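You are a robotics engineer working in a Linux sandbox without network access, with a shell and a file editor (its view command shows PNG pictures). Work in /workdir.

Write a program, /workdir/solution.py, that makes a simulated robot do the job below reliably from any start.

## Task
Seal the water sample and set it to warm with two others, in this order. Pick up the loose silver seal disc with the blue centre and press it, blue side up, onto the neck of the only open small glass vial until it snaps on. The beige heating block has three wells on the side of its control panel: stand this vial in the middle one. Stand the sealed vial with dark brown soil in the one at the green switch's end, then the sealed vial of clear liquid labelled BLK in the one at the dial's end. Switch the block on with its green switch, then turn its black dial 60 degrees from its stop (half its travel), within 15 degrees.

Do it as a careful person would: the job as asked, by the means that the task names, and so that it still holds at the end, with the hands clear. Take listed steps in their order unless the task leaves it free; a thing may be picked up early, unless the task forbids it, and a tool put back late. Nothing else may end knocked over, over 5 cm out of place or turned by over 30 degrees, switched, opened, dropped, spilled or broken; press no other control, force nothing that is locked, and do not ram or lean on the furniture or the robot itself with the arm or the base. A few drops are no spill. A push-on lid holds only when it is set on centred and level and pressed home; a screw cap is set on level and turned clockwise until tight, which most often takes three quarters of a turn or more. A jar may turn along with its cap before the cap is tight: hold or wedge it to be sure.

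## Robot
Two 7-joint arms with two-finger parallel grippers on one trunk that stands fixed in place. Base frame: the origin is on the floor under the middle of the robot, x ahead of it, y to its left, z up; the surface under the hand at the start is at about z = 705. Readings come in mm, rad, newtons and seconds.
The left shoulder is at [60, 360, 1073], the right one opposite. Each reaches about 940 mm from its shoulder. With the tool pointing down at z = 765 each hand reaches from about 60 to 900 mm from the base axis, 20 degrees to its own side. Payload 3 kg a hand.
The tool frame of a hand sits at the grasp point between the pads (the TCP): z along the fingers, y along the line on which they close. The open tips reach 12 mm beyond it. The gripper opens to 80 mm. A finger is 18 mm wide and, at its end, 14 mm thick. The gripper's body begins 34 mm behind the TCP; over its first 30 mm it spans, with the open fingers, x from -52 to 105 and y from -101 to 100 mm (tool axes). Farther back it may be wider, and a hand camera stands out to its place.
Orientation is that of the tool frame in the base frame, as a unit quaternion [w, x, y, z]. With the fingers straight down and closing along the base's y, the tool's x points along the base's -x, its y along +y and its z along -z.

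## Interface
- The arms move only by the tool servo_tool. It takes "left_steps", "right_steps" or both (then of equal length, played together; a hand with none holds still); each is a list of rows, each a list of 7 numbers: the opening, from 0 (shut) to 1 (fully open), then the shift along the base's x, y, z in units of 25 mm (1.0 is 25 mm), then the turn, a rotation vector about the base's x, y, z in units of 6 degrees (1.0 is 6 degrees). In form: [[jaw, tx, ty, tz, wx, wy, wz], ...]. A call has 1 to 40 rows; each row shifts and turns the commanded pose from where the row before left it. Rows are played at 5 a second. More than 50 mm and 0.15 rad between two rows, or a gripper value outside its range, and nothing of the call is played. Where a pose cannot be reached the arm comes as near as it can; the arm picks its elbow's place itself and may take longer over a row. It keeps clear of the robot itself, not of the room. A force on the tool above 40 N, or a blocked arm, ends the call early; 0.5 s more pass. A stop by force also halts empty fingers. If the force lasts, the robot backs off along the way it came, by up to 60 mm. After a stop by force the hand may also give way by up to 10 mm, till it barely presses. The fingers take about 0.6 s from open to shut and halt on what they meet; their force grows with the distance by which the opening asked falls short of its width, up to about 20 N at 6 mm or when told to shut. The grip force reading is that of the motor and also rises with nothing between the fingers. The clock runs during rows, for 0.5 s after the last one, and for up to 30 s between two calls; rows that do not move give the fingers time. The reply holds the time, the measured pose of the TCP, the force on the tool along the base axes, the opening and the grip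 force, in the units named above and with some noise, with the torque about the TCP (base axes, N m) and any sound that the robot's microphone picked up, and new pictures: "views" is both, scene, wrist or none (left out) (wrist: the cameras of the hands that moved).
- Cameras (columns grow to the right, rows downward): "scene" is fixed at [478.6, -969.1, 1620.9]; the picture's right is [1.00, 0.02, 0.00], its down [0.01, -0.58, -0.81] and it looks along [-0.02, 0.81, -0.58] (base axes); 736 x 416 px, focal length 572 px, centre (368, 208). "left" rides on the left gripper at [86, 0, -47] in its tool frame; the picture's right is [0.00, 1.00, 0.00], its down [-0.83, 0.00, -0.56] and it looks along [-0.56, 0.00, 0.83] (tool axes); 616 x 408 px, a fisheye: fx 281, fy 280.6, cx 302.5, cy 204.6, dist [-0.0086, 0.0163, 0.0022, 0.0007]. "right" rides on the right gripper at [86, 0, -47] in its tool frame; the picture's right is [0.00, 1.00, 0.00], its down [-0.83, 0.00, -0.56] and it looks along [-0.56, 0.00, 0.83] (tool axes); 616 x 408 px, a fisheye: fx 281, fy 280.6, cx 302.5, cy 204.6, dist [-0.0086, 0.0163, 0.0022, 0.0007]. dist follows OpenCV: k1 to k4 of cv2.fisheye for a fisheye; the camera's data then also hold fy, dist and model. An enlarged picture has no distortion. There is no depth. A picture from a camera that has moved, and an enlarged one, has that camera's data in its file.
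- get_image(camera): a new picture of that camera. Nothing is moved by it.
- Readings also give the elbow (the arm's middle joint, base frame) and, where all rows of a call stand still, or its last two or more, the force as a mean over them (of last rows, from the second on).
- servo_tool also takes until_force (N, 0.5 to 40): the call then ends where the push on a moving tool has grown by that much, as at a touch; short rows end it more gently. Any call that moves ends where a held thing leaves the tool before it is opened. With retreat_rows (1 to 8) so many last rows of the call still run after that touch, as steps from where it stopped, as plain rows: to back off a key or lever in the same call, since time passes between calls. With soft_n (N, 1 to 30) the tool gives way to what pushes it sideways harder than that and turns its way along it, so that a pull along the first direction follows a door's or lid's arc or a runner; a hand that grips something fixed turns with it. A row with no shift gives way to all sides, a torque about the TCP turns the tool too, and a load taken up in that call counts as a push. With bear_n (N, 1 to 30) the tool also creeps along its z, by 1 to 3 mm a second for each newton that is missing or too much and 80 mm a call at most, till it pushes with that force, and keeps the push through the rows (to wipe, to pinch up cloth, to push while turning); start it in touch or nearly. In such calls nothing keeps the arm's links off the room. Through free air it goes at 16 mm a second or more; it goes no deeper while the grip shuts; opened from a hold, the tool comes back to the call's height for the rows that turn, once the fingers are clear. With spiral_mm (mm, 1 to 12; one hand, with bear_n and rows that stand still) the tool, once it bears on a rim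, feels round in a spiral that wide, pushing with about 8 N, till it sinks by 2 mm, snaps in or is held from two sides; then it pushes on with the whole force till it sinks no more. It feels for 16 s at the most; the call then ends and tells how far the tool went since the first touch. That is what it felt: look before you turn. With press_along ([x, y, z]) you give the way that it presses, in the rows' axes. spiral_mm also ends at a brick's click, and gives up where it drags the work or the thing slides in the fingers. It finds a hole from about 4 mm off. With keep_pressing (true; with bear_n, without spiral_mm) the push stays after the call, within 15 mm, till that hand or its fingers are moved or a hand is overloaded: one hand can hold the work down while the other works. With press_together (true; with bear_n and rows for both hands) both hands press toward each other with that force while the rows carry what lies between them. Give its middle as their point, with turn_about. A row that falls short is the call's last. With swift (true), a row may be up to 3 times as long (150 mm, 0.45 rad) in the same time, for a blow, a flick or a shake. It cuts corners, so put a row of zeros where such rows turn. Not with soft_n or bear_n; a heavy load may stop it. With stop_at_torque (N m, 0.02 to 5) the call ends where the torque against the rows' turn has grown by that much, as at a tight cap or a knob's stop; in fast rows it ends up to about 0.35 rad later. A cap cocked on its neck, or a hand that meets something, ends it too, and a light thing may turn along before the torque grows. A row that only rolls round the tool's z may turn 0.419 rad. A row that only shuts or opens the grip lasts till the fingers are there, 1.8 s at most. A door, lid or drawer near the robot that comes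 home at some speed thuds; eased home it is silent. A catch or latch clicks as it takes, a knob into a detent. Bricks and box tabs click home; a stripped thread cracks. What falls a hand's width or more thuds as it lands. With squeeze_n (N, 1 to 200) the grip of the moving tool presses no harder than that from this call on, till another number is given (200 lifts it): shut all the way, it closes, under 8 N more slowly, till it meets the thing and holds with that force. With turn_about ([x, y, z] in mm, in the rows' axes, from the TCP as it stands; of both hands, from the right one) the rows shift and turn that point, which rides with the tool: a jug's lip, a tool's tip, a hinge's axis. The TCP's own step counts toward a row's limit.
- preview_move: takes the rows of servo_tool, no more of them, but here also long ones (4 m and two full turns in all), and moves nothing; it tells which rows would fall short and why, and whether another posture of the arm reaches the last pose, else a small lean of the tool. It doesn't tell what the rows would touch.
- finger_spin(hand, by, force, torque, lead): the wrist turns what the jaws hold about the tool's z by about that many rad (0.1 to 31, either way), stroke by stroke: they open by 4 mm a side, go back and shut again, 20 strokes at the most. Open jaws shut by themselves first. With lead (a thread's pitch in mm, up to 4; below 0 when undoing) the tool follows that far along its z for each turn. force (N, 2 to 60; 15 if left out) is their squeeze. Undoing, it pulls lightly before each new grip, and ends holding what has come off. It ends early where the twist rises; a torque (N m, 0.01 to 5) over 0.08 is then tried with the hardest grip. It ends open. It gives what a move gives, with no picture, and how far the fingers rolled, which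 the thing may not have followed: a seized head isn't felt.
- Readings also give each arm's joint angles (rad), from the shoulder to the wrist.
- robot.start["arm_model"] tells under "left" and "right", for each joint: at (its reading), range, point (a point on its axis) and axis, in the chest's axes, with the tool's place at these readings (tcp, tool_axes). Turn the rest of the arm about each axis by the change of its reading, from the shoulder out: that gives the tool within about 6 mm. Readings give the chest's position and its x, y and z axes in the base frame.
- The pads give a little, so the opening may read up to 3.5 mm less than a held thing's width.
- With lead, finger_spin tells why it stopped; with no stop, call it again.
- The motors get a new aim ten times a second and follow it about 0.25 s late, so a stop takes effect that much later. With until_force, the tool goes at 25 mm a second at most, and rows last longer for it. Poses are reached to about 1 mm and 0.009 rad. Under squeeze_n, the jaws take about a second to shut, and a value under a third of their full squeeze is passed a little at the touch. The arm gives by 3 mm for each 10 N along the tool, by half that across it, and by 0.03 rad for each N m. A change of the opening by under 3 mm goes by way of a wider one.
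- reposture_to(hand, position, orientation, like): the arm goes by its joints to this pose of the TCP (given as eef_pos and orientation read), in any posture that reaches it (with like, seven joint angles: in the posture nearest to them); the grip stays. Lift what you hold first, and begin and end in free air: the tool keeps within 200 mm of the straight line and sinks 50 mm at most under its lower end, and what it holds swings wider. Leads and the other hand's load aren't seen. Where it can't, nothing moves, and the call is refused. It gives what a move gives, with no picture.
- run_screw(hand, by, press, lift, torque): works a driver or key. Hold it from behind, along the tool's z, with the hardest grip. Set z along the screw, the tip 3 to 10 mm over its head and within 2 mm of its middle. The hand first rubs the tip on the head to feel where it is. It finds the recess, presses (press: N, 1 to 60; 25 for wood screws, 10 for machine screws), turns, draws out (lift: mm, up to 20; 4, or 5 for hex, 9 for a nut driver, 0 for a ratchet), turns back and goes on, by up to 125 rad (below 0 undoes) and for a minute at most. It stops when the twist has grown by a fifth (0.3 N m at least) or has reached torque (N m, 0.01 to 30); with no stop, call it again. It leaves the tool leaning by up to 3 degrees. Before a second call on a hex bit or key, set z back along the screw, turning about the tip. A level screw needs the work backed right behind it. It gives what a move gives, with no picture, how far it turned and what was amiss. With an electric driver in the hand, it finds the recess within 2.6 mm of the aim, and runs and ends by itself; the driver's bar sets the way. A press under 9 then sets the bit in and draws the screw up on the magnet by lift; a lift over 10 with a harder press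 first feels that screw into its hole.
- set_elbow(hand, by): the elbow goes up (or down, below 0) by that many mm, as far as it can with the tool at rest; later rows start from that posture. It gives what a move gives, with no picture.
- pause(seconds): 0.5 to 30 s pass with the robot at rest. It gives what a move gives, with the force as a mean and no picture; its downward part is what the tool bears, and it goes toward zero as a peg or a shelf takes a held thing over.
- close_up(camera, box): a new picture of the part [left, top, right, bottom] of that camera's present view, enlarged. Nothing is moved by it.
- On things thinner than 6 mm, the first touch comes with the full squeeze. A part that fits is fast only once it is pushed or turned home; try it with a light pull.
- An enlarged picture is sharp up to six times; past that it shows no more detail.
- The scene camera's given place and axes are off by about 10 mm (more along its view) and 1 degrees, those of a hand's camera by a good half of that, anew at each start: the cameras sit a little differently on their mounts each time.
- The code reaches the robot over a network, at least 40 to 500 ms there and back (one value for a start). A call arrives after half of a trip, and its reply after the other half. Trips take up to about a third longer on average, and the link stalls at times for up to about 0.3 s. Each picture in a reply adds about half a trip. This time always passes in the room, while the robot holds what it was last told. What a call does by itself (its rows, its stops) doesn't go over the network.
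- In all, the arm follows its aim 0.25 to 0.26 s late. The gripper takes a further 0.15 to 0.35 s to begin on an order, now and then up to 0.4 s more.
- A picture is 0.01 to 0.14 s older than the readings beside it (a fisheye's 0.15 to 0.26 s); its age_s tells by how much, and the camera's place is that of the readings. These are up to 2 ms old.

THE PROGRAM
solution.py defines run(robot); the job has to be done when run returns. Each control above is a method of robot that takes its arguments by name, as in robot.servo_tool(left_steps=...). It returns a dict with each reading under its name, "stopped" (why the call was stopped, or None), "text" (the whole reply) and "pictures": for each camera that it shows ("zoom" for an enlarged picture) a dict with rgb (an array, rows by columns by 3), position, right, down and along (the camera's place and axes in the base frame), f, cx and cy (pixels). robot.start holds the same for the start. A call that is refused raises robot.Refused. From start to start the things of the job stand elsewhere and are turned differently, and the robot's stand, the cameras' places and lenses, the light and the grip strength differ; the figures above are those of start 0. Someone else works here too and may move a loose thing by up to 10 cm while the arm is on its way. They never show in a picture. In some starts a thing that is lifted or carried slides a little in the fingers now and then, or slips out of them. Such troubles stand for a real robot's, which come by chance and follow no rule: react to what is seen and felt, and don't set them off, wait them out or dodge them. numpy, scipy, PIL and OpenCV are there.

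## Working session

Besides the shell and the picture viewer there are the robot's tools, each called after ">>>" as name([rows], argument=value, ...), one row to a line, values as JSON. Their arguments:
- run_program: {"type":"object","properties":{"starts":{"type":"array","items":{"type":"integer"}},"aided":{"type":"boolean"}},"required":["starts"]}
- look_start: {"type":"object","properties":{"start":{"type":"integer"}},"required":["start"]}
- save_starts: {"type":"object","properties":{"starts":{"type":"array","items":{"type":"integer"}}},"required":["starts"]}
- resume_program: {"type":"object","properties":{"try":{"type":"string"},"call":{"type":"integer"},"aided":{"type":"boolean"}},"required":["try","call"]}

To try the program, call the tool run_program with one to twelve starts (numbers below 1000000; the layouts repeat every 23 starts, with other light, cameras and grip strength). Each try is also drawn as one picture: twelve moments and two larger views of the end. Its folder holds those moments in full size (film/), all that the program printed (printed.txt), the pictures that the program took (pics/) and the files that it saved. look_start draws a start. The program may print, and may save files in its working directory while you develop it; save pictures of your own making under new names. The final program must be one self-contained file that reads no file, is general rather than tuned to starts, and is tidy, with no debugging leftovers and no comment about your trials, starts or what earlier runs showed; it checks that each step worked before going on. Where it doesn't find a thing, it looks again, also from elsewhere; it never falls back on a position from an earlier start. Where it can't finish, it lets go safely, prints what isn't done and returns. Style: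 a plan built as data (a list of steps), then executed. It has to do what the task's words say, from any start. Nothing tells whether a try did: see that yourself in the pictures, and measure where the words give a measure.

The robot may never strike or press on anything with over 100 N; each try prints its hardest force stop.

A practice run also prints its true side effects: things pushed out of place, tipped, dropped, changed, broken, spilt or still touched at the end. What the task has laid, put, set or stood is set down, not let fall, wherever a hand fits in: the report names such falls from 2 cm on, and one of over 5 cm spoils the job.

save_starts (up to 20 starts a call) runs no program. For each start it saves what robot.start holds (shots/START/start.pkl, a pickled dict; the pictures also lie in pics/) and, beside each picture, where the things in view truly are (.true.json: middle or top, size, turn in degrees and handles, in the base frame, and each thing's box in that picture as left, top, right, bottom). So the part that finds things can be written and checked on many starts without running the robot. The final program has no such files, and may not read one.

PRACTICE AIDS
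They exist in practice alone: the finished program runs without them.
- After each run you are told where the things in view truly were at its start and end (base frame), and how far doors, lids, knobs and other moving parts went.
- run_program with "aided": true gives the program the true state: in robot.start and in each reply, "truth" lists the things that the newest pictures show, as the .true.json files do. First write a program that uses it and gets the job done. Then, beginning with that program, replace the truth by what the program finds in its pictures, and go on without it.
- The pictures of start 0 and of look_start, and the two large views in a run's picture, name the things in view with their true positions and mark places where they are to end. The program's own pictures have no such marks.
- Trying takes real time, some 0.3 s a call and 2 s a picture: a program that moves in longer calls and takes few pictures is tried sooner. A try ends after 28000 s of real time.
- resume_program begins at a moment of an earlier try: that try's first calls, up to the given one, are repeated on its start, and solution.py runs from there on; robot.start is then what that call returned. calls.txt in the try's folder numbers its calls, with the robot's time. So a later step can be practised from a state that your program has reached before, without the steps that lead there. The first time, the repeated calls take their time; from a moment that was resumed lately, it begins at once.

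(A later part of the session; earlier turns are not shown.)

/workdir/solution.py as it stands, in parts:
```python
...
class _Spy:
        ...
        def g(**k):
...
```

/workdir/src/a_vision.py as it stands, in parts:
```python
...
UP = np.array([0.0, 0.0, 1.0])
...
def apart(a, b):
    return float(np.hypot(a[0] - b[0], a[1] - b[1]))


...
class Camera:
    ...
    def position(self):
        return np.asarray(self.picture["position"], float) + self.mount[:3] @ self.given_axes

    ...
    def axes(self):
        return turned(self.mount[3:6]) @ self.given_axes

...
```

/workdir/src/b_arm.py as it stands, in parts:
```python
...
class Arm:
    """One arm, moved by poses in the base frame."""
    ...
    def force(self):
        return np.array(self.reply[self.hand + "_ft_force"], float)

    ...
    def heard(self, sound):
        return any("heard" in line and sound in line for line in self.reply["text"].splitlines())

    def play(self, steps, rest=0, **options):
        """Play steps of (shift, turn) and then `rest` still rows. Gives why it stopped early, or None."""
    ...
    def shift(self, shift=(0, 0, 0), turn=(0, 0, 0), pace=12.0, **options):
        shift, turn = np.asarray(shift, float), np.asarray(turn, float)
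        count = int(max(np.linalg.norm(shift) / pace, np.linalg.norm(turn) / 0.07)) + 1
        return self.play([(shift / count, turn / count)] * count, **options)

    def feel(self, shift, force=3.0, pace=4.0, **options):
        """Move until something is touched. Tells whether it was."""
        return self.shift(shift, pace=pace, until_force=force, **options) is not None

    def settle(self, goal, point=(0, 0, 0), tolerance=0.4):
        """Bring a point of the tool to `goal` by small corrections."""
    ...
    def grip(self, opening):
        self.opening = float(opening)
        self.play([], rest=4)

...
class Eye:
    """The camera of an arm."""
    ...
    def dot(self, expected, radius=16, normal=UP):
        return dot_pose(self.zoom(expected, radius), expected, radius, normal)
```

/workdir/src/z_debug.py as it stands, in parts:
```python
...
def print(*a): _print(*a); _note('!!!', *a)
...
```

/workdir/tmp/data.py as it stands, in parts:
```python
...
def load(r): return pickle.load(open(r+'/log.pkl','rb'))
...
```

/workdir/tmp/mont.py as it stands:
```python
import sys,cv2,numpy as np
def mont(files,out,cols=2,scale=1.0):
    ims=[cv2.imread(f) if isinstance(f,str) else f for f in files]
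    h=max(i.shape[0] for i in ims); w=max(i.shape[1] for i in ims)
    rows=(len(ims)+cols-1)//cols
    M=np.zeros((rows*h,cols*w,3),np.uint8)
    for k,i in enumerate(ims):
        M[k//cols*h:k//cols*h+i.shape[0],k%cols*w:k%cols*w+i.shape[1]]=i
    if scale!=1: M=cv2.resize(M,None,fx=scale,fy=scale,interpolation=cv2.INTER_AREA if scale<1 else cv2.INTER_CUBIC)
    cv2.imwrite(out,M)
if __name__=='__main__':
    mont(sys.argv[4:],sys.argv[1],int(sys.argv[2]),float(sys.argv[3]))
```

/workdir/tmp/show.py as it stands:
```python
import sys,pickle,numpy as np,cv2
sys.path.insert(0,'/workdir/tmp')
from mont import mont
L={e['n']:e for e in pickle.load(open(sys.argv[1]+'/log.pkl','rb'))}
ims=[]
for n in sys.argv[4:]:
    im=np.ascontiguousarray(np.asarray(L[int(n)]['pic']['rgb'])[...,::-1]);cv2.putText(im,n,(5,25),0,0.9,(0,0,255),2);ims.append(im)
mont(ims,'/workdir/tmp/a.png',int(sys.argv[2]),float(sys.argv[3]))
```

View /workdir/runs/014_start29/film.png

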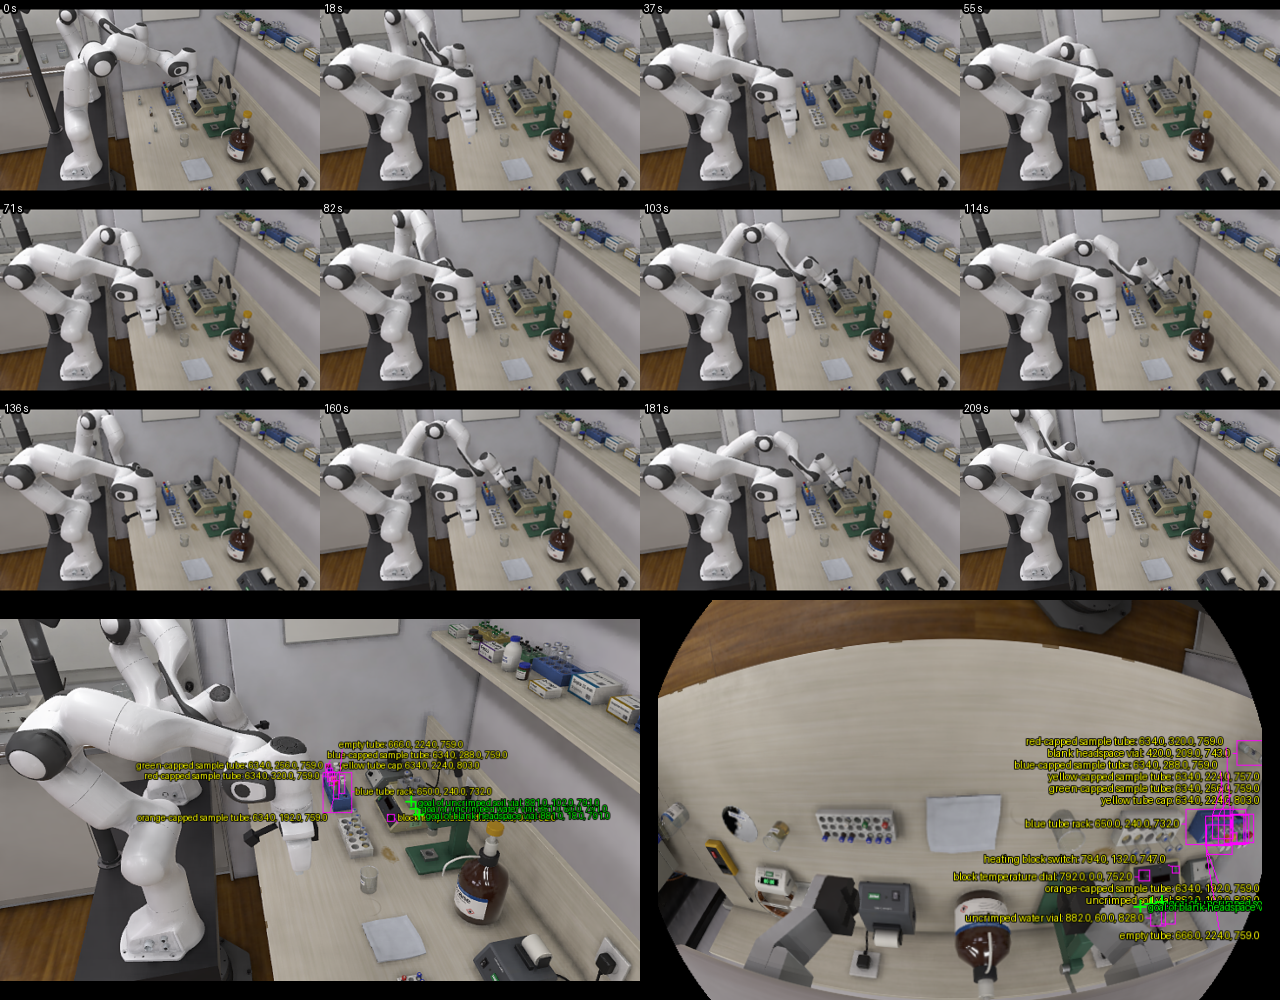

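```bash
cd /workdir && cat shots/0/pics/*left*.true.json | head -c 700; echo; for s in 25 28 31 33; do grep -n "travel<seal" runs/014_start$s/trace.txt | head -1 | cut -c1-80; grep "best_yaw\|calibrate" runs/014_start$s/trace.txt | head -2; done; sed -n 70,76p runs/014_start28/calls.txt | cut -c1-150; python3 - <<'E'
import pickle
L=pickle.load(open('runs/014_start25/log.pkl','rb'))
for e in L[70:72]: print(e['reply']['text'])
E
python3 tmp/show.py runs/014_start33 4 0.45 35 37 39 40 67 >/dev/null; cp tmp/a.png tmp/b.png
```

```text
{"time_s": 0.0, "things": [{"name": "uncrimped water vial", "centre": [430.0, -70.0, 742.0], "size": [23.0, 23.0, 75.0], "yaw": -90.0, "tilt": 0, "foot_top_z": [705.0, 780.0], "box": [79, 108, 114, 136]}, {"name": "middle front block well", "top": [831.0, 110.0, 791.0], "size": [26.0, 26.0], "yaw": -90.0}, {"name": "uncrimped soil vial", "centre": [430.0, 100.0, 742.0], "size": [23.0, 23.0, 75.0], "yaw": -90.0, "tilt": 0, "foot_top_z": [705.0, 780.0], "box": [166, 97, 195, 122]}, {"name": "left front block well", "top": [831.0, 152.0, 791.0], "size": [26.0, 26.0], "yaw": -90.0}, {"name": "blank headspace vial", "centre": [463.0, 262.0, 743.0], "size": [23.0, 23.0, 77.0], "yaw": 147.0, "tilt"
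88:73 travel<seal t95 [428.3 -68.4 815.4] F [0.1 0.  0.2] w 38.7 el 257 
    = calibrate (0.07, array([-2.7, -0.9, -8.1]), array([ 0.3, -0.2, -0.3]))
    = best_yaw 10
88:73 travel<seal t94 [ 477.9 -117.8  814.6] F [-0.1 -0.7  1.5] w 38.4 el 234 
    = calibrate (0.11, array([5.9, 1.2, 0.4]), array([ 0.6, -0.1, -0.2]))
    = best_yaw 20
85:70 travel<seal t96 [428.2 -69.8 813.5] F [ 0.2  0.4 -0.6] w 38.1 el 255 
    = calibrate (0.08, array([ 1.5, -0.2, -2.8]), array([-0.2,  0.1, -0.1]))
    = best_yaw 10
81:66 travel<seal t98 [ 430.1 -117.7  813.8] F [0.6 0.2 0. ] w 38.4 el 237 
    = calibrate (0.1, array([-10.4,  -2.6,  -1.8]), array([ 0.5, -0.1,  0.5]))
    = best_yaw 10
70 89.2 s servo_tool
71 90.0 s servo_tool
72 92.6 s servo_tool
73 94.4 s servo_tool
74 94.5 s close_up
75 95.9 s servo_tool
76 98.3 s servo_tool
clock: 90.1
left_eef_pos: [431.4, -71.5, 791.5]
left_orientation: [0.007, 0.996, 0.089, 0.004]
left_ft_force: [-2.0, 0.2, 19.6]
left_moment: [-0.09, -0.06, -0.01]
left_gripper_width: 19.5
left_gripper_force: 39.7
left_joint angles: [0.3, 0.625, 0.525, 2.11, -0.599, 0.536, -1.7]
left_elbow: [281.5, 247.7, 1287.6]
right_eef_pos: [380.8, -499.7, 1082.0]
right_orientation: [0.0, 0.0, 1.0, 0.0]
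right_ft_force: [-0.2, 0.7, 0.4]
right_moment: [-0.01, 0.02, -0.02]
right_gripper_width: 79.9
right_gripper_force: 0.1
right_joint angles: [-0.155, -0.651, -0.232, 2.639, -0.154, 1.145, -0.276]
right_elbow: [-70.9, -360.2, 1372.9]
left joints allow a turn about the tool's z of: [2.269, -4.887]
chest position: [-0.3, 0.0, 1072.9]
chest axes: [[1.0, 0.0, 0.0003], [0.0, 1.0, -0.0001], [-0.0003, 0.0001, 1.0]]
heard: snap
clock: 93.2
left_eef_pos: [431.7, -71.4, 793.3]
left_orientation: [0.007, 0.996, 0.088, 0.004]
left_ft_force: [0.4, 0.2, -0.2]
left_mean force: [-0.08, -0.14, 0.1]
left_moment: [0.05, -0.01, 0.0]
left_gripper_width: 38.7
left_gripper_force: 0.0
left_joint angles: [0.297, 0.62, 0.529, 2.112, -0.597, 0.539, -1.702]
left_elbow: [279.9, 251.5, 1288.9]
right_eef_pos: [381.1, -499.8, 1081.9]
right_orientation: [0.0, 0.0, 1.0, 0.0]
right_ft_force: [-0.1, 0.1, 0.4]
right_mean force: [0.05, -0.06, -0.05]
right_moment: [-0.02, 0.02, -0.02]
right_gripper_width: 79.9
right_gripper_force: 0.0
right_joint angles: [-0.155, -0.651, -0.232, 2.639, -0.154, 1.145, -0.276]
right_elbow: [-70.9, -360.2, 1372.9]
left joints allow a turn about the tool's z of: [2.269, -4.887]
chest position: [-0.0, -0.1, 1072.9]
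chest axes: [[1.0, 0.0, 0.0], [0.0, 1.0, 0.0], [0.0, 0.0, 1.0]]
heard: pop
```

View /workdir/tmp/b.png

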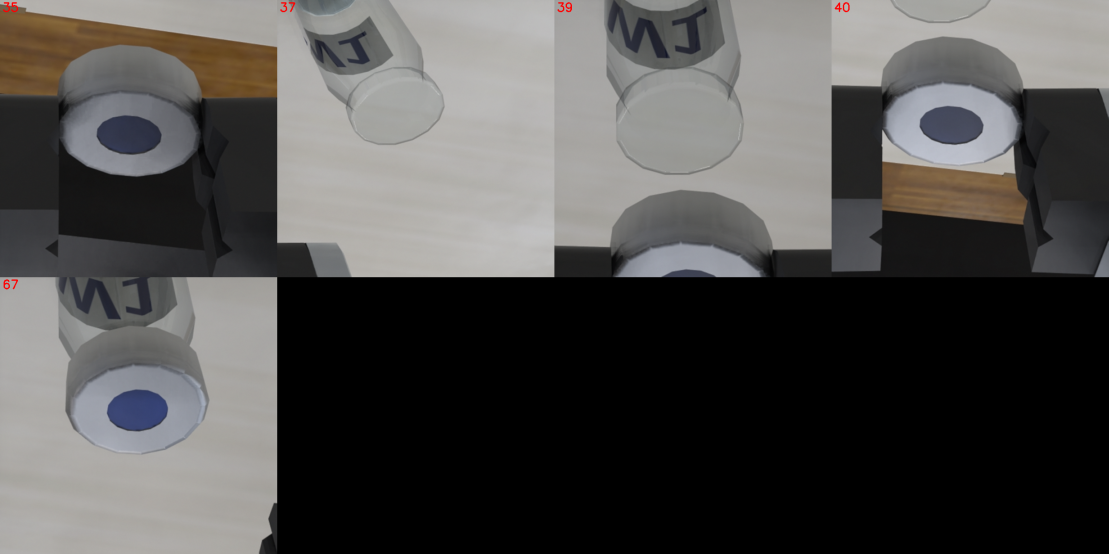

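```bash
cd /workdir && cat > src/x1.py <<'E'

def run(robot):
    import pickle
    st=robot.start
    if 'arm_model' not in st: st['arm_model']=pickle.load(open('/workdir/shots/0/start.pkl','rb'))['arm_model']
    arm=Arm(robot,'left')
    p=arm.position
    goal=min([np.array(g) for g in [(430.1,-71.4,781),(480.5,-121.7,781),(429.7,-72.2,781),(431.7,-123.6,781)]],key=lambda g:apart(g,p)+ (0 if abs(g[0]-429.7)>.01 else (-3 if p[1]<-69.2 else 3)))
    print(goal,p)
    arm.grip(0)
    arm.settle(goal+19*UP)
    def say(t): print(t,arm.position.round(1),arm.force,[l for l in arm.reply['text'].splitlines() if 'heard' in l])
    arm.feel(-12*UP,pace=1.0);say('touch')
    for i in range(9):
        arm.shift(-0.7*UP);say(i)
        if arm.heard('snap'): break
    arm.shift(10*UP,pace=2);say('up')
    arm.grip(38);arm.shift(15*UP);say('end')
    robot.close_up(camera='left',box=[240,130,360,250])
E
cat src/a_vision.py src/b_arm.py src/x1.py > solution.py
```

```text
(no output)
```

>>> resume_program(try="014_start28", call=73)

```text
start 28: the program ran to its end; ended at 116 s after 23 calls; force stops 0; side effects: none; picture: runs/015_start28/film.png
truly, at the start (base frame, mm): uncrimped water vial middle [480.0, -120.0, 742.0], turned -90.0 degrees; middle front block well top [881.0, 60.0, 791.0], turned -90.0 degrees; uncrimped soil vial middle [480.0, 50.0, 742.0], turned -90.0 degrees; left front block well top [881.0, 102.0, 791.0], turned -90.0 degrees; blank headspace vial middle [496.0, 277.0, 743.0], turned 31.0 degrees; right front block well top [881.0, 18.0, 791.0], turned -90.0 degrees; heating block switch middle [794.0, 132.0, 747.0], turned to -7.0 degrees (shut -7.0, open 7.0); block temperature dial middle [792.0, 0.0, 752.0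], turned to 0.0 degrees (shut 0.0, open 120.0); crimper lever middle [911.0, -228.0, 1029.0], turned to -0.0 degrees (shut 0.0, open 60.0); crimper jaw middle [860.0, -200.0, 838.0], slid to -0.0 (shut 0.0, open 27.0); headspace vial middle [668.0, -112.0, 747.0], turned -107.0 degrees; yellow tube cap middle [634.0, 224.0, 803.0], turned -84.0 degrees; headspace vial middle [668.0, -76.0, 747.0], turned -94.0 degrees; solvent beaker middle [630.0, -280.0, 741.0], turned -90.0 degrees; crimped oil vial middle [632.0, -40.0, 747.0], turned -104.0 degrees; red-capped sample tube middle [634.0, 320.0, 759.0], turned -108.0 degrees
truly, at the end (base frame, mm): uncrimped water vial middle [482.0, -121.0, 742.0], turned -89.0 degrees; middle front block well top [881.0, 60.0, 791.0], turned -90.0 degrees; uncrimped soil vial middle [480.0, 50.0, 742.0], turned -90.0 degrees; left front block well top [881.0, 102.0, 791.0], turned -90.0 degrees; blank headspace vial middle [496.0, 277.0, 743.0], turned 31.0 degrees; right front block well top [881.0, 18.0, 791.0], turned -90.0 degrees; heating block switch middle [794.0, 132.0, 747.0], turned to -7.0 degrees (shut -7.0, open 7.0); block temperature dial middle [792.0, 0.0, 752.0], turned to 0.0 degrees (shut 0.0, open 120.0); crimp cap middle [482.0, -121.0, 782.0], turned -88.0 degrees; crimp cap middle [480.0, 50.0, 782.0], turned -90.0 degrees; crimped oil vial middle [632.0, -40.0, 747.0], turned -104.0 degrees; headspace vial middle [668.0, -112.0, 747.0], turned -107.0 degrees; headspace vial middle [668.0, -76.0, 747.0], turned -94.0 degrees; headspace rack middle [650.0, -40.0, 722.0], turned -90.0 degrees; solvent beaker middle [630.0, -280.0, 741.0], turned -90.0 degrees; headspace vial middle [668.0, -4.0, 747.0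], turned -68.0 degrees
truly, parts that move: heating block switch turns from -7 (shut) to 7 (open) degrees: -7 at the start, -7 to -7 on the way, -7 at the end; block temperature dial turns from 0 (shut) to 120 (open) degrees: 0 at the start, 0 to 0 on the way, 0 at the end; crimper lever turns from 0 (shut) to 60 (open) degrees: -0 at the start, -0 to -0 on the way, -0 at the end; crimper jaw slides from 0 (shut) to 27 (open) mm: -0 at the start, -0 to -0 on the way, -0 at the end
[ 480.5 -121.7  781. ] [ 478.1 -118.3  814.4]
touch [ 480.6 -122.7  795.4] [-0.7 -0.5  1.1] []
0 [ 481.6 -123.2  795.5] [-0.3  0.2  1.6] []
1 [ 481.6 -122.2  795.1] [-0.6 -0.4  2.6] []
2 [ 481.6 -122.6  795. ] [-1.5 -0.1  4.3] []
3 [ 481.6 -122.6  795. ] [-0.5 -0.2  4.1] []
4 [ 481.8 -122.4  794.9] [0.2 0.2 6.6] []
5 [ 481.8 -123.2  795.3] [-0.3  1.1  7.7] []
6 [ 481.5 -123.   795.1] [-0.9  0.1 10.6] []
7 [ 481.6 -123.   795.1] [-0.3 -0.3  9.4] []
8 [ 481.6 -123.1  795.1] [-0.7  0.  12.2] []
up [ 480.1 -121.6  799.6] [-0.1  0.4 -0.1] []
end [ 481.1 -121.8  814.4] [-0.1 -0.2  0.2] []
```

>>> resume_program(try="014_start31", call=70)

```text
start 31: the program ran to its end; ended at 114 s after 17 calls; force stops 0; side effects: none; picture: runs/016_start31/film.png
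truly, at the start (base frame, mm): uncrimped water vial middle [430.0, -70.0, 742.0], turned -90.0 degrees; middle front block well top [831.0, 110.0, 791.0], turned -90.0 degrees; uncrimped soil vial middle [430.0, 100.0, 742.0], turned -90.0 degrees; left front block well top [831.0, 152.0, 791.0], turned -90.0 degrees; blank headspace vial middle [336.0, 184.0, 743.0], turned 110.0 degrees; right front block well top [831.0, 68.0, 791.0], turned -90.0 degrees; heating block switch middle [744.0, 182.0, 747.0], turned to -7.0 degrees (shut -7.0, open 7.0); block temperature dial middle [742.0, 50.0, 752.0], turned to 0.0 degrees (shut 0.0, open 120.0); yellow tube cap middle [584.0, 274.0, 803.0], turned -84.0 degrees; crimper lever middle [861.0, -178.0, 1029.0], turned to -0.0 degrees (shut 0.0, open 60.0); crimp cap middle [430.0, 100.0, 782.0], turned -90.0 degrees; orange-capped sample tube middle [584.0, 242.0, 759.0], turned -100.0 degrees; yellow-capped sample tube middle [584.0, 274.0, 757.0], turned -84.0 degrees; green-capped sample tube middle [584.0, 306.0, 759.0], turned -71.0 degrees; empty tube middle [616.0, 242.0, 759.0], turned -96.0 degrees; empty tube middle [616.0, 274.0, 759.0], turned -76.0 degrees
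truly, at the end (base frame, mm): uncrimped water vial middle [431.0, -71.0, 742.0], turned -90.0 degrees; middle front block well top [831.0, 110.0, 791.0], turned -90.0 degrees; uncrimped soil vial middle [430.0, 100.0, 742.0], turned -90.0 degrees; left front block well top [831.0, 152.0, 791.0], turned -90.0 degrees; blank headspace vial middle [336.0, 184.0, 743.0], turned 110.0 degrees; right front block well top [831.0, 68.0, 791.0], turned -90.0 degrees; heating block switch middle [744.0, 182.0, 747.0], turned to -7.0 degrees (shut -7.0, open 7.0); block temperature dial middle [742.0, 50.0, 752.0], turned to 0.0 degrees (shut 0.0, open 120.0); crimp cap middle [431.0, -71.0, 782.0], turned -96.0 degrees; crimp cap middle [430.0, 100.0, 782.0], turned -90.0 degrees; crimped oil vial middle [582.0, 10.0, 747.0], turned -104.0 degrees; headspace vial middle [618.0, -62.0, 747.0], turned -107.0 degrees; headspace vial middle [618.0, -26.0, 747.0], turned -94.0 degrees; headspace rack middle [600.0, 10.0, 722.0], turned -90.0 degrees; headspace vial middle [618.0, 46.0, 747.0], turned -68.0 degrees; solvent beaker middle [580.0, -230.0, 741.0], turned -90.0 degrees
truly, parts that move: heating block switch turns from -7 (shut) to 7 (open) degrees: -7 at the start, -7 to -7 on the way, -7 at the end; block temperature dial turns from 0 (shut) to 120 (open) degrees: 0 at the start, 0 to 0 on the way, 0 at the end; crimper lever turns from 0 (shut) to 60 (open) degrees: -0 at the start, -0 to -0 on the way, -0 at the end; crimper jaw slides from 0 (shut) to 27 (open) mm: -0 at the start, -0 to -0 on the way, -0 at the end
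[429.7 -72.2 781. ] [427.9 -70.1 813.7]
touch [429.5 -71.8 796.3] [0.  0.2 1.3] []
0 [429.6 -71.9 796.2] [0.5 0.4 2.1] []
1 [429.  -71.9 796.1] [ 1.1 -0.6  4.8] []
2 [429.6 -71.8 795.2] [-0.2  0.1  5.6] ['heard: snap']
up [428.4 -71.  803.6] [ 0.9 -0.3  0.5] []
end [429.  -70.9 818.4] [-0.1 -0.6  0.3] []
```

```bash
cd /workdir && cat > src/x1.py <<'E'

def run(robot):
    import pickle
    st=robot.start
    if 'arm_model' not in st: st['arm_model']=pickle.load(open('/workdir/shots/0/start.pkl','rb'))['arm_model']
    arm=Arm(robot,'left')
    def say(t): print(t,arm.position.round(1),arm.force,arm.width,[l for l in arm.reply['text'].splitlines() if 'heard' in l])
    say('start');arm.grip(0);say('grip')
    arm.shift(12*UP,pace=1);say('up')
E
cat src/a_vision.py src/b_arm.py src/x1.py > solution.py
```

```text
(no output)
```

>>> resume_program(try="014_start28", call=72)

```text
start 28: the program ran to its end; ended at 96 s after 2 calls; force stops 0; side effects: hs open is still touched; hs open/cap is still touched; picture: runs/017_start28/film.png
truly, at the start (base frame, mm): uncrimped water vial middle [480.0, -120.0, 742.0], turned -90.0 degrees; middle front block well top [881.0, 60.0, 791.0], turned -90.0 degrees; uncrimped soil vial middle [480.0, 50.0, 742.0], turned -90.0 degrees; left front block well top [881.0, 102.0, 791.0], turned -90.0 degrees; blank headspace vial middle [496.0, 277.0, 743.0], turned 31.0 degrees; right front block well top [881.0, 18.0, 791.0], turned -90.0 degrees; heating block switch middle [794.0, 132.0, 747.0], turned to -7.0 degrees (shut -7.0, open 7.0); block temperature dial middle [792.0, 0.0, 752.0], turned to 0.0 degrees (shut 0.0, open 120.0); crimper lever middle [911.0, -228.0, 1029.0], turned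 to -0.0 degrees (shut 0.0, open 60.0); crimper jaw middle [860.0, -200.0, 838.0], slid to -0.0 (shut 0.0, open 27.0); headspace vial middle [668.0, -112.0, 747.0], turned -107.0 degrees; yellow tube cap middle [634.0, 224.0, 803.0], turned -84.0 degrees; headspace vial middle [668.0, -76.0, 747.0], turned -94.0 degrees; solvent beaker middle [630.0, -280.0, 741.0], turned -90.0 degrees; crimped oil vial middle [632.0, -40.0, 747.0], turned -104.0 degrees; red-capped sample tube middle [634.0, 320.0, 759.0], turned -108.0 degrees
truly, at the end (base frame, mm): uncrimped water vial middle [480.0, -120.0, 744.0], turned -88.0 degrees; middle front block well top [881.0, 60.0, 791.0], turned -90.0 degrees; uncrimped soil vial middle [480.0, 50.0, 742.0], turned -90.0 degrees; left front block well top [881.0, 102.0, 791.0], turned -90.0 degrees; blank headspace vial middle [496.0, 277.0, 743.0], turned 31.0 degrees; right front block well top [881.0, 18.0, 791.0], turned -90.0 degrees; heating block switch middle [794.0, 132.0, 747.0], turned to -7.0 degrees (shut -7.0, open 7.0); block temperature dial middle [792.0, 0.0, 752.0], turned to 0.0 degrees (shut 0.0, open 120.0); crimp cap middle [481.0, -120.0, 783.0], turned -88.0 degrees; crimp cap middle [480.0, 50.0, 782.0], turned -90.0 degrees; crimped oil vial middle [632.0, -40.0, 747.0], turned -104.0 degrees; headspace vial middle [668.0, -112.0, 747.0], turned -107.0 degrees; headspace vial middle [668.0, -76.0, 747.0], turned -94.0 degrees; headspace rack middle [650.0, -40.0, 722.0], turned -90.0 degrees; headspace vial middle [668.0, -4.0, 747.0], turned -68.0 degrees; solvent beaker middle [630.0, -280.0, 741.0], turned -90.0 degrees
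truly, parts that move: heating block switch turns from -7 (shut) to 7 (open) degrees: -7 at the start, -7 to -7 on the way, -7 at the end; block temperature dial turns from 0 (shut) to 120 (open) degrees: 0 at the start, 0 to 0 on the way, 0 at the end; crimper lever turns from 0 (shut) to 60 (open) degrees: -0 at the start, -0 to -0 on the way, -0 at the end; crimper jaw slides from 0 (shut) to 27 (open) mm: -0 at the start, -0 to -0 on the way, -0 at the end
start [ 480.9 -122.7  791.2] [-0.5 -0.1 -0.2] 38.7 []
grip [ 481.  -122.7  791.3] [-0.6  0.2  0.6] 19.4 ['heard: pop']
up [ 479.9 -120.7  792.8] [-0.1 -0.6  0. ] 19.4 ['heard: snap']
```

>>> resume_program(try="014_start33", call=65)

```text
start 33: the program ran to its end; ended at 99 s after 2 calls; force stops 0; side effects: hs open is still touched; hs open/cap is still touched; picture: runs/018_start33/film.png
truly, at the start (base frame, mm): uncrimped water vial middle [430.0, -120.0, 742.0], turned -90.0 degrees; middle front block well top [831.0, 60.0, 791.0], turned -90.0 degrees; uncrimped soil vial middle [430.0, 50.0, 742.0], turned -90.0 degrees; left front block well top [831.0, 102.0, 791.0], turned -90.0 degrees; blank headspace vial middle [328.0, 158.0, 743.0], turned -112.0 degrees; right front block well top [831.0, 18.0, 791.0], turned -90.0 degrees; heating block switch middle [744.0, 132.0, 747.0], turned to -7.0 degrees (shut -7.0, open 7.0); block temperature dial middle [742.0, 0.0, 752.0], turned to 0.0 degrees (shut 0.0, open 120.0); solvent beaker middle [580.0, -280.0, 741.0], turned -90.0 degrees; yellow tube cap middle [584.0, 224.0, 803.0], turned -84.0 degrees; headspace vial middle [618.0, -112.0, 747.0], turned -107.0 degrees; headspace vial middle [618.0, -76.0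, 747.0], turned -94.0 degrees; crimper lever middle [861.0, -228.0, 1029.0], turned to -0.0 degrees (shut 0.0, open 60.0); crimped oil vial middle [582.0, -40.0, 747.0], turned -104.0 degrees; crimper jaw middle [810.0, -200.0, 838.0], slid to -0.0 (shut 0.0, open 27.0); crimp cap middle [370.0, -220.0, 706.0], turned -90.0 degrees
truly, at the end (base frame, mm): uncrimped water vial middle [430.0, -119.0, 747.0], turned -94.0 degrees; middle front block well top [831.0, 60.0, 791.0], turned -90.0 degrees; uncrimped soil vial middle [430.0, 50.0, 742.0], turned -90.0 degrees; left front block well top [831.0, 102.0, 791.0], turned -90.0 degrees; blank headspace vial middle [328.0, 158.0, 743.0], turned -112.0 degrees; right front block well top [831.0, 18.0, 791.0], turned -90.0 degrees; heating block switch middle [744.0, 132.0, 747.0], turned to -7.0 degrees (shut -7.0, open 7.0); block temperature dial middle [742.0, 0.0, 752.0], turned to 0.0 degrees (shut 0.0, open 120.0); crimp cap middle [430.0, -121.0, 786.0], turned -98.0 degrees; crimp cap middle [430.0, 50.0, 782.0], turned -90.0 degrees; crimped oil vial middle [582.0, -40.0, 747.0], turned -104.0 degrees; headspace vial middle [618.0, -112.0, 747.0], turned -107.0 degrees; headspace vial middle [618.0, -76.0, 747.0], turned -94.0 degrees; headspace rack middle [600.0, -40.0, 722.0], turned -90.0 degrees; solvent beaker middle [580.0, -280.0, 741.0], turned -90.0 degrees; headspace vial middle [618.0, -4.0, 747.0], turned -68.0 degrees
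truly, parts that move: heating block switch turns from -7 (shut) to 7 (open) degrees: -7 at the start, -7 to -7 on the way, -7 at the end; block temperature dial turns from 0 (shut) to 120 (open) degrees: 0 at the start, 0 to 0 on the way, 0 at the end; crimper lever turns from 0 (shut) to 60 (open) degrees: -0 at the start, -0 to -0 on the way, -0 at the end; crimper jaw slides from 0 (shut) to 27 (open) mm: -0 at the start, -0 to -0 on the way, -0 at the end
start [ 431.2 -124.1  789.9] [ 0.2 -0.5  1. ] 37.6 []
grip [ 431.2 -124.1  790. ] [0.  0.  0.4] 19.4 []
up [ 430.  -121.7  793.9] [ 0.4 -0.6 -0.1] 19.4 []
```

```bash
cd /workdir && cat > src/x1.py <<'E'

def run(robot):
    import pickle
    st=robot.start
    if 'arm_model' not in st: st['arm_model']=pickle.load(open('/workdir/shots/0/start.pkl','rb'))['arm_model']
    arm=Arm(robot,'left');arm.opening=0
    def say(t): print(t,arm.position.round(1),arm.force,arm.width,[l for l in arm.reply['text'].splitlines() if 'heard' in l],arm.reply['stopped'])
    arm.feel(-12*UP,pace=1.0);say('touch')
    z=np.zeros(3)
    arm.play([(-0.8*UP,z)]*6,rest=3);say('press')
    arm.grip(38);say('open')
    arm.shift(12*UP,pace=3);say('up')
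E
cat src/a_vision.py src/b_arm.py src/x1.py > solution.py
```

```text
(no output)
```

>>> resume_program(try="014_start28", call=54)

```text
start 28: the program ran to its end; ended at 82 s after 4 calls; force stops 0; side effects: none; picture: runs/019_start28/film.png
truly, at the start (base frame, mm): uncrimped water vial middle [480.0, -120.0, 742.0], turned -90.0 degrees; middle front block well top [881.0, 60.0, 791.0], turned -90.0 degrees; uncrimped soil vial middle [480.0, 50.0, 742.0], turned -90.0 degrees; left front block well top [881.0, 102.0, 791.0], turned -90.0 degrees; blank headspace vial middle [496.0, 277.0, 743.0], turned 31.0 degrees; right front block well top [881.0, 18.0, 791.0], turned -90.0 degrees; heating block switch middle [794.0, 132.0, 747.0], turned to -7.0 degrees (shut -7.0, open 7.0); block temperature dial middle [792.0, 0.0, 752.0], turned to 0.0 degrees (shut 0.0, open 120.0); crimper lever middle [911.0, -228.0, 1029.0], turned to -0.0 degrees (shut 0.0, open 60.0); crimper jaw middle [860.0, -200.0, 838.0], slid to -0.0 (shut 0.0, open 27.0); headspace vial middle [668.0, -112.0, 747.0], turned -107.0 degrees; yellow tube cap middle [634.0, 224.0, 803.0], turned -84.0 degrees; headspace vial middle [668.0, -76.0, 747.0], turned -94.0 degrees; solvent beaker middle [630.0, -280.0, 741.0], turned -90.0 degrees; crimped oil vial middle [632.0, -40.0, 747.0], turned -104.0 degrees; red-capped sample tube middle [634.0, 320.0, 759.0], turned -108.0 degrees
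truly, at the end (base frame, mm): uncrimped water vial middle [482.0, -120.0, 742.0], turned -90.0 degrees; middle front block well top [881.0, 60.0, 791.0], turned -90.0 degrees; uncrimped soil vial middle [480.0, 50.0, 742.0], turned -90.0 degrees; left front block well top [881.0, 102.0, 791.0], turned -90.0 degrees; blank headspace vial middle [496.0, 277.0, 743.0], turned 31.0 degrees; right front block well top [881.0, 18.0, 791.0], turned -90.0 degrees; heating block switch middle [794.0, 132.0, 747.0], turned to -7.0 degrees (shut -7.0, open 7.0); block temperature dial middle [792.0, 0.0, 752.0], turned to 0.0 degrees (shut 0.0, open 120.0); crimp cap middle [482.0, -121.0, 781.0], turned -88.0 degrees; crimp cap middle [480.0, 50.0, 782.0], turned -90.0 degrees; crimped oil vial middle [632.0, -40.0, 747.0], turned -104.0 degrees; headspace vial middle [668.0, -112.0, 747.0], turned -107.0 degrees; headspace vial middle [668.0, -76.0, 747.0], turned -94.0 degrees; headspace rack middle [650.0, -40.0, 722.0], turned -90.0 degrees; headspace vial middle [668.0, -4.0, 747.0], turned -68.0 degrees; solvent beaker middle [630.0, -280.0, 741.0], turned -90.0 degrees
truly, parts that move: heating block switch turns from -7 (shut) to 7 (open) degrees: -7 at the start, -7 to -7 on the way, -7 at the end; block temperature dial turns from 0 (shut) to 120 (open) degrees: 0 at the start, 0 to 0 on the way, 0 at the end; crimper lever turns from 0 (shut) to 60 (open) degrees: -0 at the start, -0 to -0 on the way, -0 at the end; crimper jaw slides from 0 (shut) to 27 (open) mm: -0 at the start, -0 to -0 on the way, -0 at the end
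touch [ 480.5 -120.   793.4] [-0.7  0.7  1.1] 19.3 [] stopped in row 6 (left hand): the force on the tool changed by as much as was asked; the commanded pose now lies on the row's line, as far along as the tool got
press [ 481.1 -121.3  792.1] [-0.7  1.4  7.8] 19.3 [] None
open [ 481.1 -121.1  792.3] [0.  0.  0.1] 37.9 ['heard: snap'] None
up [ 479.5 -119.7  801.2] [-1.2  0.1  0.5] 37.9 [] None
```

>>> resume_program(try="014_start33", call=49)

```text
start 33: the program ran to its end; ended at 84 s after 4 calls; force stops 0; side effects: none; picture: runs/020_start33/film.png
truly, at the start (base frame, mm): uncrimped water vial middle [430.0, -120.0, 742.0], turned -90.0 degrees; middle front block well top [831.0, 60.0, 791.0], turned -90.0 degrees; uncrimped soil vial middle [430.0, 50.0, 742.0], turned -90.0 degrees; left front block well top [831.0, 102.0, 791.0], turned -90.0 degrees; blank headspace vial middle [328.0, 158.0, 743.0], turned -112.0 degrees; right front block well top [831.0, 18.0, 791.0], turned -90.0 degrees; heating block switch middle [744.0, 132.0, 747.0], turned to -7.0 degrees (shut -7.0, open 7.0); block temperature dial middle [742.0, 0.0, 752.0], turned to 0.0 degrees (shut 0.0, open 120.0); solvent beaker middle [580.0, -280.0, 741.0], turned -90.0 degrees; yellow tube cap middle [584.0, 224.0, 803.0], turned -84.0 degrees; headspace vial middle [618.0, -112.0, 747.0], turned -107.0 degrees; headspace vial middle [618.0, -76.0, 747.0], turned -94.0 degrees; crimper lever middle [861.0, -228.0, 1029.0], turned to -0.0 degrees (shut 0.0, open 60.0); crimped oil vial middle [582.0, -40.0, 747.0], turned -104.0 degrees; crimper jaw middle [810.0, -200.0, 838.0], slid to -0.0 (shut 0.0, open 27.0); crimp cap middle [370.0, -220.0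, 706.0], turned -90.0 degrees
truly, at the end (base frame, mm): uncrimped water vial middle [431.0, -120.0, 742.0], turned -91.0 degrees; middle front block well top [831.0, 60.0, 791.0], turned -90.0 degrees; uncrimped soil vial middle [430.0, 50.0, 742.0], turned -90.0 degrees; left front block well top [831.0, 102.0, 791.0], turned -90.0 degrees; blank headspace vial middle [328.0, 158.0, 743.0], turned -112.0 degrees; right front block well top [831.0, 18.0, 791.0], turned -90.0 degrees; heating block switch middle [744.0, 132.0, 747.0], turned to -7.0 degrees (shut -7.0, open 7.0); block temperature dial middle [742.0, 0.0, 752.0], turned to 0.0 degrees (shut 0.0, open 120.0); crimp cap middle [431.0, -120.0, 783.0], turned -93.0 degrees; crimp cap middle [430.0, 50.0, 782.0], turned -90.0 degrees; crimped oil vial middle [582.0, -40.0, 747.0], turned -104.0 degrees; headspace vial middle [618.0, -112.0, 747.0], turned -107.0 degrees; headspace vial middle [618.0, -76.0, 747.0], turned -94.0 degrees; headspace rack middle [600.0, -40.0, 722.0], turned -90.0 degrees; headspace vial middle [618.0, -4.0, 747.0], turned -68.0 degrees; solvent beaker middle [580.0, -280.0, 741.0], turned -90.0 degrees
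truly, parts that move: heating block switch turns from -7 (shut) to 7 (open) degrees: -7 at the start, -7 to -7 on the way, -7 at the end; block temperature dial turns from 0 (shut) to 120 (open) degrees: 0 at the start, 0 to 0 on the way, 0 at the end; crimper lever turns from 0 (shut) to 60 (open) degrees: -0 at the start, -0 to -0 on the way, -0 at the end; crimper jaw slides from 0 (shut) to 27 (open) mm: -0 at the start, -0 to -0 on the way, -0 at the end
touch [ 430.9 -122.   792.7] [ 0.2 -0.3  1.1] 19.8 [] stopped in row 7 (left hand): the force on the tool changed by as much as was asked; the commanded pose now lies on the row's line, as far along as the tool got
press [ 430.6 -121.9  792.2] [-0.2 -0.4  6.3] 19.6 [] None
open [ 430.6 -121.9  792.5] [-0.1  0.2 -0.4] 38.4 [] None
up [ 430.3 -121.   800. ] [ 0.1  0.3 -0.3] 38.4 [] None
```

>>> resume_program(try="014_start31", call=51)

```text
start 31: the program ran to its end; ended at 82 s after 4 calls; force stops 0; side effects: none; picture: runs/021_start31/film.png
truly, at the start (base frame, mm): uncrimped water vial middle [430.0, -70.0, 742.0], turned -90.0 degrees; middle front block well top [831.0, 110.0, 791.0], turned -90.0 degrees; uncrimped soil vial middle [430.0, 100.0, 742.0], turned -90.0 degrees; left front block well top [831.0, 152.0, 791.0], turned -90.0 degrees; blank headspace vial middle [336.0, 184.0, 743.0], turned 110.0 degrees; right front block well top [831.0, 68.0, 791.0], turned -90.0 degrees; heating block switch middle [744.0, 182.0, 747.0], turned to -7.0 degrees (shut -7.0, open 7.0); block temperature dial middle [742.0, 50.0, 752.0], turned to 0.0 degrees (shut 0.0, open 120.0); yellow tube cap middle [584.0, 274.0, 803.0], turned -84.0 degrees; crimper lever middle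 [861.0, -178.0, 1029.0], turned to -0.0 degrees (shut 0.0, open 60.0); crimp cap middle [430.0, 100.0, 782.0], turned -90.0 degrees; orange-capped sample tube middle [584.0, 242.0, 759.0], turned -100.0 degrees; yellow-capped sample tube middle [584.0, 274.0, 757.0], turned -84.0 degrees; green-capped sample tube middle [584.0, 306.0, 759.0], turned -71.0 degrees; empty tube middle [616.0, 242.0, 759.0], turned -96.0 degrees; empty tube middle [616.0, 274.0, 759.0], turned -76.0 degrees
truly, at the end (base frame, mm): uncrimped water vial middle [430.0, -70.0, 742.0], turned -90.0 degrees; middle front block well top [831.0, 110.0, 791.0], turned -90.0 degrees; uncrimped soil vial middle [430.0, 100.0, 742.0], turned -90.0 degrees; left front block well top [831.0, 152.0, 791.0], turned -90.0 degrees; blank headspace vial middle [336.0, 184.0, 743.0], turned 110.0 degrees; right front block well top [831.0, 68.0, 791.0], turned -90.0 degrees; heating block switch middle [744.0, 182.0, 747.0], turned to -7.0 degrees (shut -7.0, open 7.0); block temperature dial middle [742.0, 50.0, 752.0], turned to 0.0 degrees (shut 0.0, open 120.0); crimp cap middle [430.0, -70.0, 781.0], turned -94.0 degrees; crimp cap middle [430.0, 100.0, 782.0], turned -90.0 degrees; crimped oil vial middle [582.0, 10.0, 747.0], turned -104.0 degrees; headspace vial middle [618.0, -62.0, 747.0], turned -107.0 degrees; headspace vial middle [618.0, -26.0, 747.0], turned -94.0 degrees; headspace rack middle [600.0, 10.0, 722.0], turned -90.0 degrees; solvent beaker middle [580.0, -230.0, 741.0], turned -90.0 degrees; headspace vial middle [618.0, 46.0, 747.0], turned -68.0 degrees
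truly, parts that move: heating block switch turns from -7 (shut) to 7 (open) degrees: -7 at the start, -7 to -7 on the way, -7 at the end; block temperature dial turns from 0 (shut) to 120 (open) degrees: 0 at the start, 0 to 0 on the way, 0 at the end; crimper lever turns from 0 (shut) to 60 (open) degrees: -0 at the start, -0 to -0 on the way, -0 at the end; crimper jaw slides from 0 (shut) to 27 (open) mm: -0 at the start, -0 to -0 on the way, -0 at the end
touch [427.6 -70.7 793.3] [ 0.6 -0.2  1.4] 20.0 [] stopped in row 6 (left hand): the force on the tool changed by as much as was asked; the commanded pose now lies on the row's line, as far along as the tool got
press [427.3 -71.2 791.7] [-0.1  0.5  6.8] 19.8 [] None
open [427.3 -71.1 791.9] [-0.1  0.  -0.1] 37.7 ['heard: snap'] None
up [426.3 -70.8 801.1] [ 0.1 -0.2  0.2] 37.7 [] None
```

>>> resume_program(try="014_start25", call=55)

```text
start 25: the program ran to its end; ended at 83 s after 4 calls; force stops 0; side effects: none; picture: runs/022_start25/film.png
truly, at the start (base frame, mm): uncrimped water vial middle [430.0, -70.0, 742.0], turned -90.0 degrees; middle front block well top [831.0, 110.0, 791.0], turned -90.0 degrees; uncrimped soil vial middle [430.0, 100.0, 742.0], turned -90.0 degrees; left front block well top [831.0, 152.0, 791.0], turned -90.0 degrees; blank headspace vial middle [419.0, 254.0, 743.0], turned 141.0 degrees; right front block well top [831.0, 68.0, 791.0], turned -90.0 degrees; heating block switch middle [744.0, 182.0, 747.0], turned to -7.0 degrees (shut -7.0, open 7.0); block temperature dial middle [742.0, 50.0, 752.0], turned to 0.0 degrees (shut 0.0, open 120.0); crimper lever middle [861.0, -178.0, 1029.0], turned to -0.0 degrees (shut 0.0, open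 60.0); crimper jaw middle [810.0, -150.0, 838.0], slid to -0.0 (shut 0.0, open 27.0); dispenser plunger middle [870.0, -380.0, 1007.0], slid to -0.0 (shut 0.0, open 28.0); solvent beaker middle [580.0, -230.0, 741.0], turned -90.0 degrees; yellow tube cap middle [584.0, 274.0, 803.0], turned -84.0 degrees; headspace vial middle [618.0, -62.0, 747.0], turned -107.0 degrees; headspace vial middle [618.0, -26.0, 747.0], turned -94.0 degrees; blue-capped sample tube middle [584.0, 338.0, 759.0], turned -108.0 degrees
truly, at the end (base frame, mm): uncrimped water vial middle [431.0, -69.0, 742.0], turned -90.0 degrees; middle front block well top [831.0, 110.0, 791.0], turned -90.0 degrees; uncrimped soil vial middle [430.0, 100.0, 742.0], turned -90.0 degrees; left front block well top [831.0, 152.0, 791.0], turned -90.0 degrees; blank headspace vial middle [419.0, 254.0, 743.0], turned 141.0 degrees; right front block well top [831.0, 68.0, 791.0], turned -90.0 degrees; heating block switch middle [744.0, 182.0, 747.0], turned to -7.0 degrees (shut -7.0, open 7.0); block temperature dial middle [742.0, 50.0, 752.0], turned to 0.0 degrees (shut 0.0, open 120.0); crimp cap middle [431.0, -66.0, 781.0], turned -90.0 degrees; crimp cap middle [430.0, 100.0, 782.0], turned -90.0 degrees; crimped oil vial middle [582.0, 10.0, 747.0], turned -104.0 degrees; headspace vial middle [618.0, -62.0, 747.0], turned -107.0 degrees; headspace vial middle [618.0, -26.0, 747.0], turned -94.0 degrees; headspace rack middle [600.0, 10.0, 722.0], turned -90.0 degrees; headspace vial middle [618.0, 46.0, 747.0], turned -68.0 degrees; solvent beaker middle [580.0, -230.0, 741.0], turned -90.0 degrees
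truly, parts that move: heating block switch turns from -7 (shut) to 7 (open) degrees: -7 at the start, -7 to -7 on the way, -7 at the end; block temperature dial turns from 0 (shut) to 120 (open) degrees: 0 at the start, 0 to 0 on the way, 0 at the end; crimper lever turns from 0 (shut) to 60 (open) degrees: -0 at the start, -0 to -0 on the way, -0 at the end; crimper jaw slides from 0 (shut) to 27 (open) mm: -0 at the start, -0 to -0 on the way, -0 at the end; dispenser plunger slides from 0 (shut) to 28 (open) mm: -0 at the start, -0 to -0 on the way, -0 at the end
touch [429.4 -70.  793.4] [ 0.3 -0.1  1.6] 19.6 [] stopped in row 8 (left hand): the force on the tool changed by as much as was asked; the commanded pose now lies on the row's line, as far along as the tool got
press [430.1 -70.  792.1] [-0.6  0.6  7.1] 19.6 ['heard: snap'] None
open [430.  -69.9 792.3] [1.7 0.1 0.1] 37.5 ['heard: pop'] None
up [429.8 -69.4 800.4] [-0.4  0.3  0.1] 37.5 [] None
```

```bash
cd /workdir && cat > src/x1.py <<'E'

def run(robot):
    import pickle
    np.set_printoptions(precision=1,suppress=True)
    st=robot.start
    s0=pickle.load(open('/workdir/shots/0/start.pkl','rb'))
    if 'arm_model' not in st: st['arm_model']=s0['arm_model']
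    arm=Arm(robot,'left');arm.opening=0
    st['pictures']=robot.get_image(camera='left')['pictures']
    eye=Eye(arm);eye.mount[:]=np.r_[-2.7,-0.9,-8.1,np.radians([.3,-.2,-.3])]
    def snd(): return [l for l in arm.reply['text'].splitlines() if 'heard' in l] or ''
    rim=np.array([430.2,-70.6,781.])
    for off in [(0,0),(0,2),(0,-2),(2,0),(-2,0),(0,3.5),(-3.5,0),(0,0)]:
        held=(eye.dot(arm.position+arm.axes@[0,0,11])[0]-arm.position)@arm.axes
        arm.settle(rim+(*off,5),held,0.3)
        arm.feel(-10*UP,2.0,1.0);a=eye.dot(rim)[0];s1=snd();f=arm.force[2]
        arm.grip(38);b=eye.dot(rim);s2=snd()
        print(off,'set',a-rim,f,s1,'released',b[0]-rim,np.degrees(b[1][:2]),s2,'held',held)
        if off==(0,0) and 'last' in dir(): break
        last=1
        arm.settle(np.r_[b[0][:2],b[0][2]+10.6],tolerance=0.5)
        arm.grip(0);w=arm.width;s3=snd();arm.shift(8*UP,pace=2);print('   regrip',w,s3,snd())
    arm.shift(12*UP);arm.grip(0);arm.settle(b[0]+18*UP)
    arm.feel(-12*UP,8.0,0.8);print('press',arm.position,arm.force,snd())
    arm.shift(10*UP,pace=3);print(snd())
E
cat src/a_vision.py src/b_arm.py src/x1.py > solution.py
```

```text
(no output)
```

>>> resume_program(try="014_start25", call=55)

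```text
start 25: the program crashed; ended at 144 s after 69 calls; force stops 0; side effects: none; picture: runs/023_start25/film.png
truly, at the start (base frame, mm): uncrimped water vial middle [430.0, -70.0, 742.0], turned -90.0 degrees; middle front block well top [831.0, 110.0, 791.0], turned -90.0 degrees; uncrimped soil vial middle [430.0, 100.0, 742.0], turned -90.0 degrees; left front block well top [831.0, 152.0, 791.0], turned -90.0 degrees; blank headspace vial middle [419.0, 254.0, 743.0], turned 141.0 degrees; right front block well top [831.0, 68.0, 791.0], turned -90.0 degrees; heating block switch middle [744.0, 182.0, 747.0], turned to -7.0 degrees (shut -7.0, open 7.0); block temperature dial middle [742.0, 50.0, 752.0], turned to 0.0 degrees (shut 0.0, open 120.0); crimper lever middle [861.0, -178.0, 1029.0], turned to -0.0 degrees (shut 0.0, open 60.0); crimper jaw middle [810.0, -150.0, 838.0], slid to -0.0 (shut 0.0, open 27.0); dispenser plunger middle [870.0, -380.0, 1007.0], slid to -0.0 (shut 0.0, open 28.0); solvent beaker middle [580.0, -230.0, 741.0], turned -90.0 degrees; yellow tube cap middle [584.0, 274.0, 803.0], turned -84.0 degrees; headspace vial middle [618.0, -62.0, 747.0], turned -107.0 degrees; headspace vial middle [618.0, -26.0, 747.0], turned -94.0 degrees; blue-capped sample tube middle [584.0, 338.0, 759.0], turned -108.0 degrees
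truly, at the end (base frame, mm): uncrimped water vial middle [429.0, -69.0, 742.0], turned -95.0 degrees; middle front block well top [831.0, 110.0, 791.0], turned -90.0 degrees; uncrimped soil vial middle [430.0, 100.0, 742.0], turned -90.0 degrees; left front block well top [831.0, 152.0, 791.0], turned -90.0 degrees; blank headspace vial middle [419.0, 254.0, 743.0], turned 141.0 degrees; right front block well top [831.0, 68.0, 791.0], turned -90.0 degrees; heating block switch middle [744.0, 182.0, 747.0], turned to -7.0 degrees (shut -7.0, open 7.0); block temperature dial middle [742.0, 50.0, 752.0], turned to 0.0 degrees (shut 0.0, open 120.0); crimp cap middle [426.0, -39.0, 706.0], turned 114.0 degrees; crimp cap middle [430.0, 100.0, 782.0], turned -90.0 degrees; crimped oil vial middle [582.0, 10.0, 747.0], turned -104.0 degrees; headspace vial middle [618.0, -62.0, 747.0], turned -107.0 degrees; headspace vial middle [618.0, -26.0, 747.0], turned -94.0 degrees; headspace rack middle [600.0, 10.0, 722.0], turned -90.0 degrees; headspace vial middle [618.0, 46.0, 747.0], turned -68.0 degrees; solvent beaker middle [580.0, -230.0, 741.0], turned -90.0 degrees
truly, parts that move: heating block switch turns from -7 (shut) to 7 (open) degrees: -7 at the start, -7 to -7 on the way, -7 at the end; block temperature dial turns from 0 (shut) to 120 (open) degrees: 0 at the start, 0 to 0 on the way, 0 at the end; crimper lever turns from 0 (shut) to 60 (open) degrees: -0 at the start, -0 to -0 on the way, -0 at the end; crimper jaw slides from 0 (shut) to 27 (open) mm: -0 at the start, -0 to -0 on the way, -0 at the end; dispenser plunger slides from 0 (shut) to 28 (open) mm: -0 at the start, -0 to -0 on the way, -0 at the end
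(0, 0) set [0.1 0.2 2. ] 1.9  released [-0.   0.1  1.8] [-0.8  0.1]  held [ 0.5  1.2 10.6]
   regrip 19.8  
(0, 2) set [-0.3  1.3  2. ] 0.2  released [-0.8  1.4  1.5] [-1.1 -0.1]  held [-0.1  1.   9.7]
   regrip 19.9  
(0, -2) set [-0.1 -1.5  1.6] 0.1  released [-1.   0.6 -0.1] [-0.4  0.1]  held [-0.5  1.4  9.6]
   regrip 19.9  
(2, 0) set [ 3.4 -0.5  2. ] 0.8  released [1.5 4.5 0. ] [-0.5  0.1]  held [0.1 1.  9.2]
   regrip 19.6  
(-2, 0) set [-1.2 -0.4  2. ] 0.5  released [-1.8  0.1  1.6] [-0.8 -0.3]  held [-0.6  1.5 11.2]
   regrip 19.9  
Traceback (most recent call last):
  File "solution.py", line 676, in run
    print(off,'set',a-rim,f,s1,'released',b[0]-rim,np.degrees(b[1][:2]),s2,'held',held)
                                          ~^^^
TypeError: 'NoneType' object is not subscriptable
```

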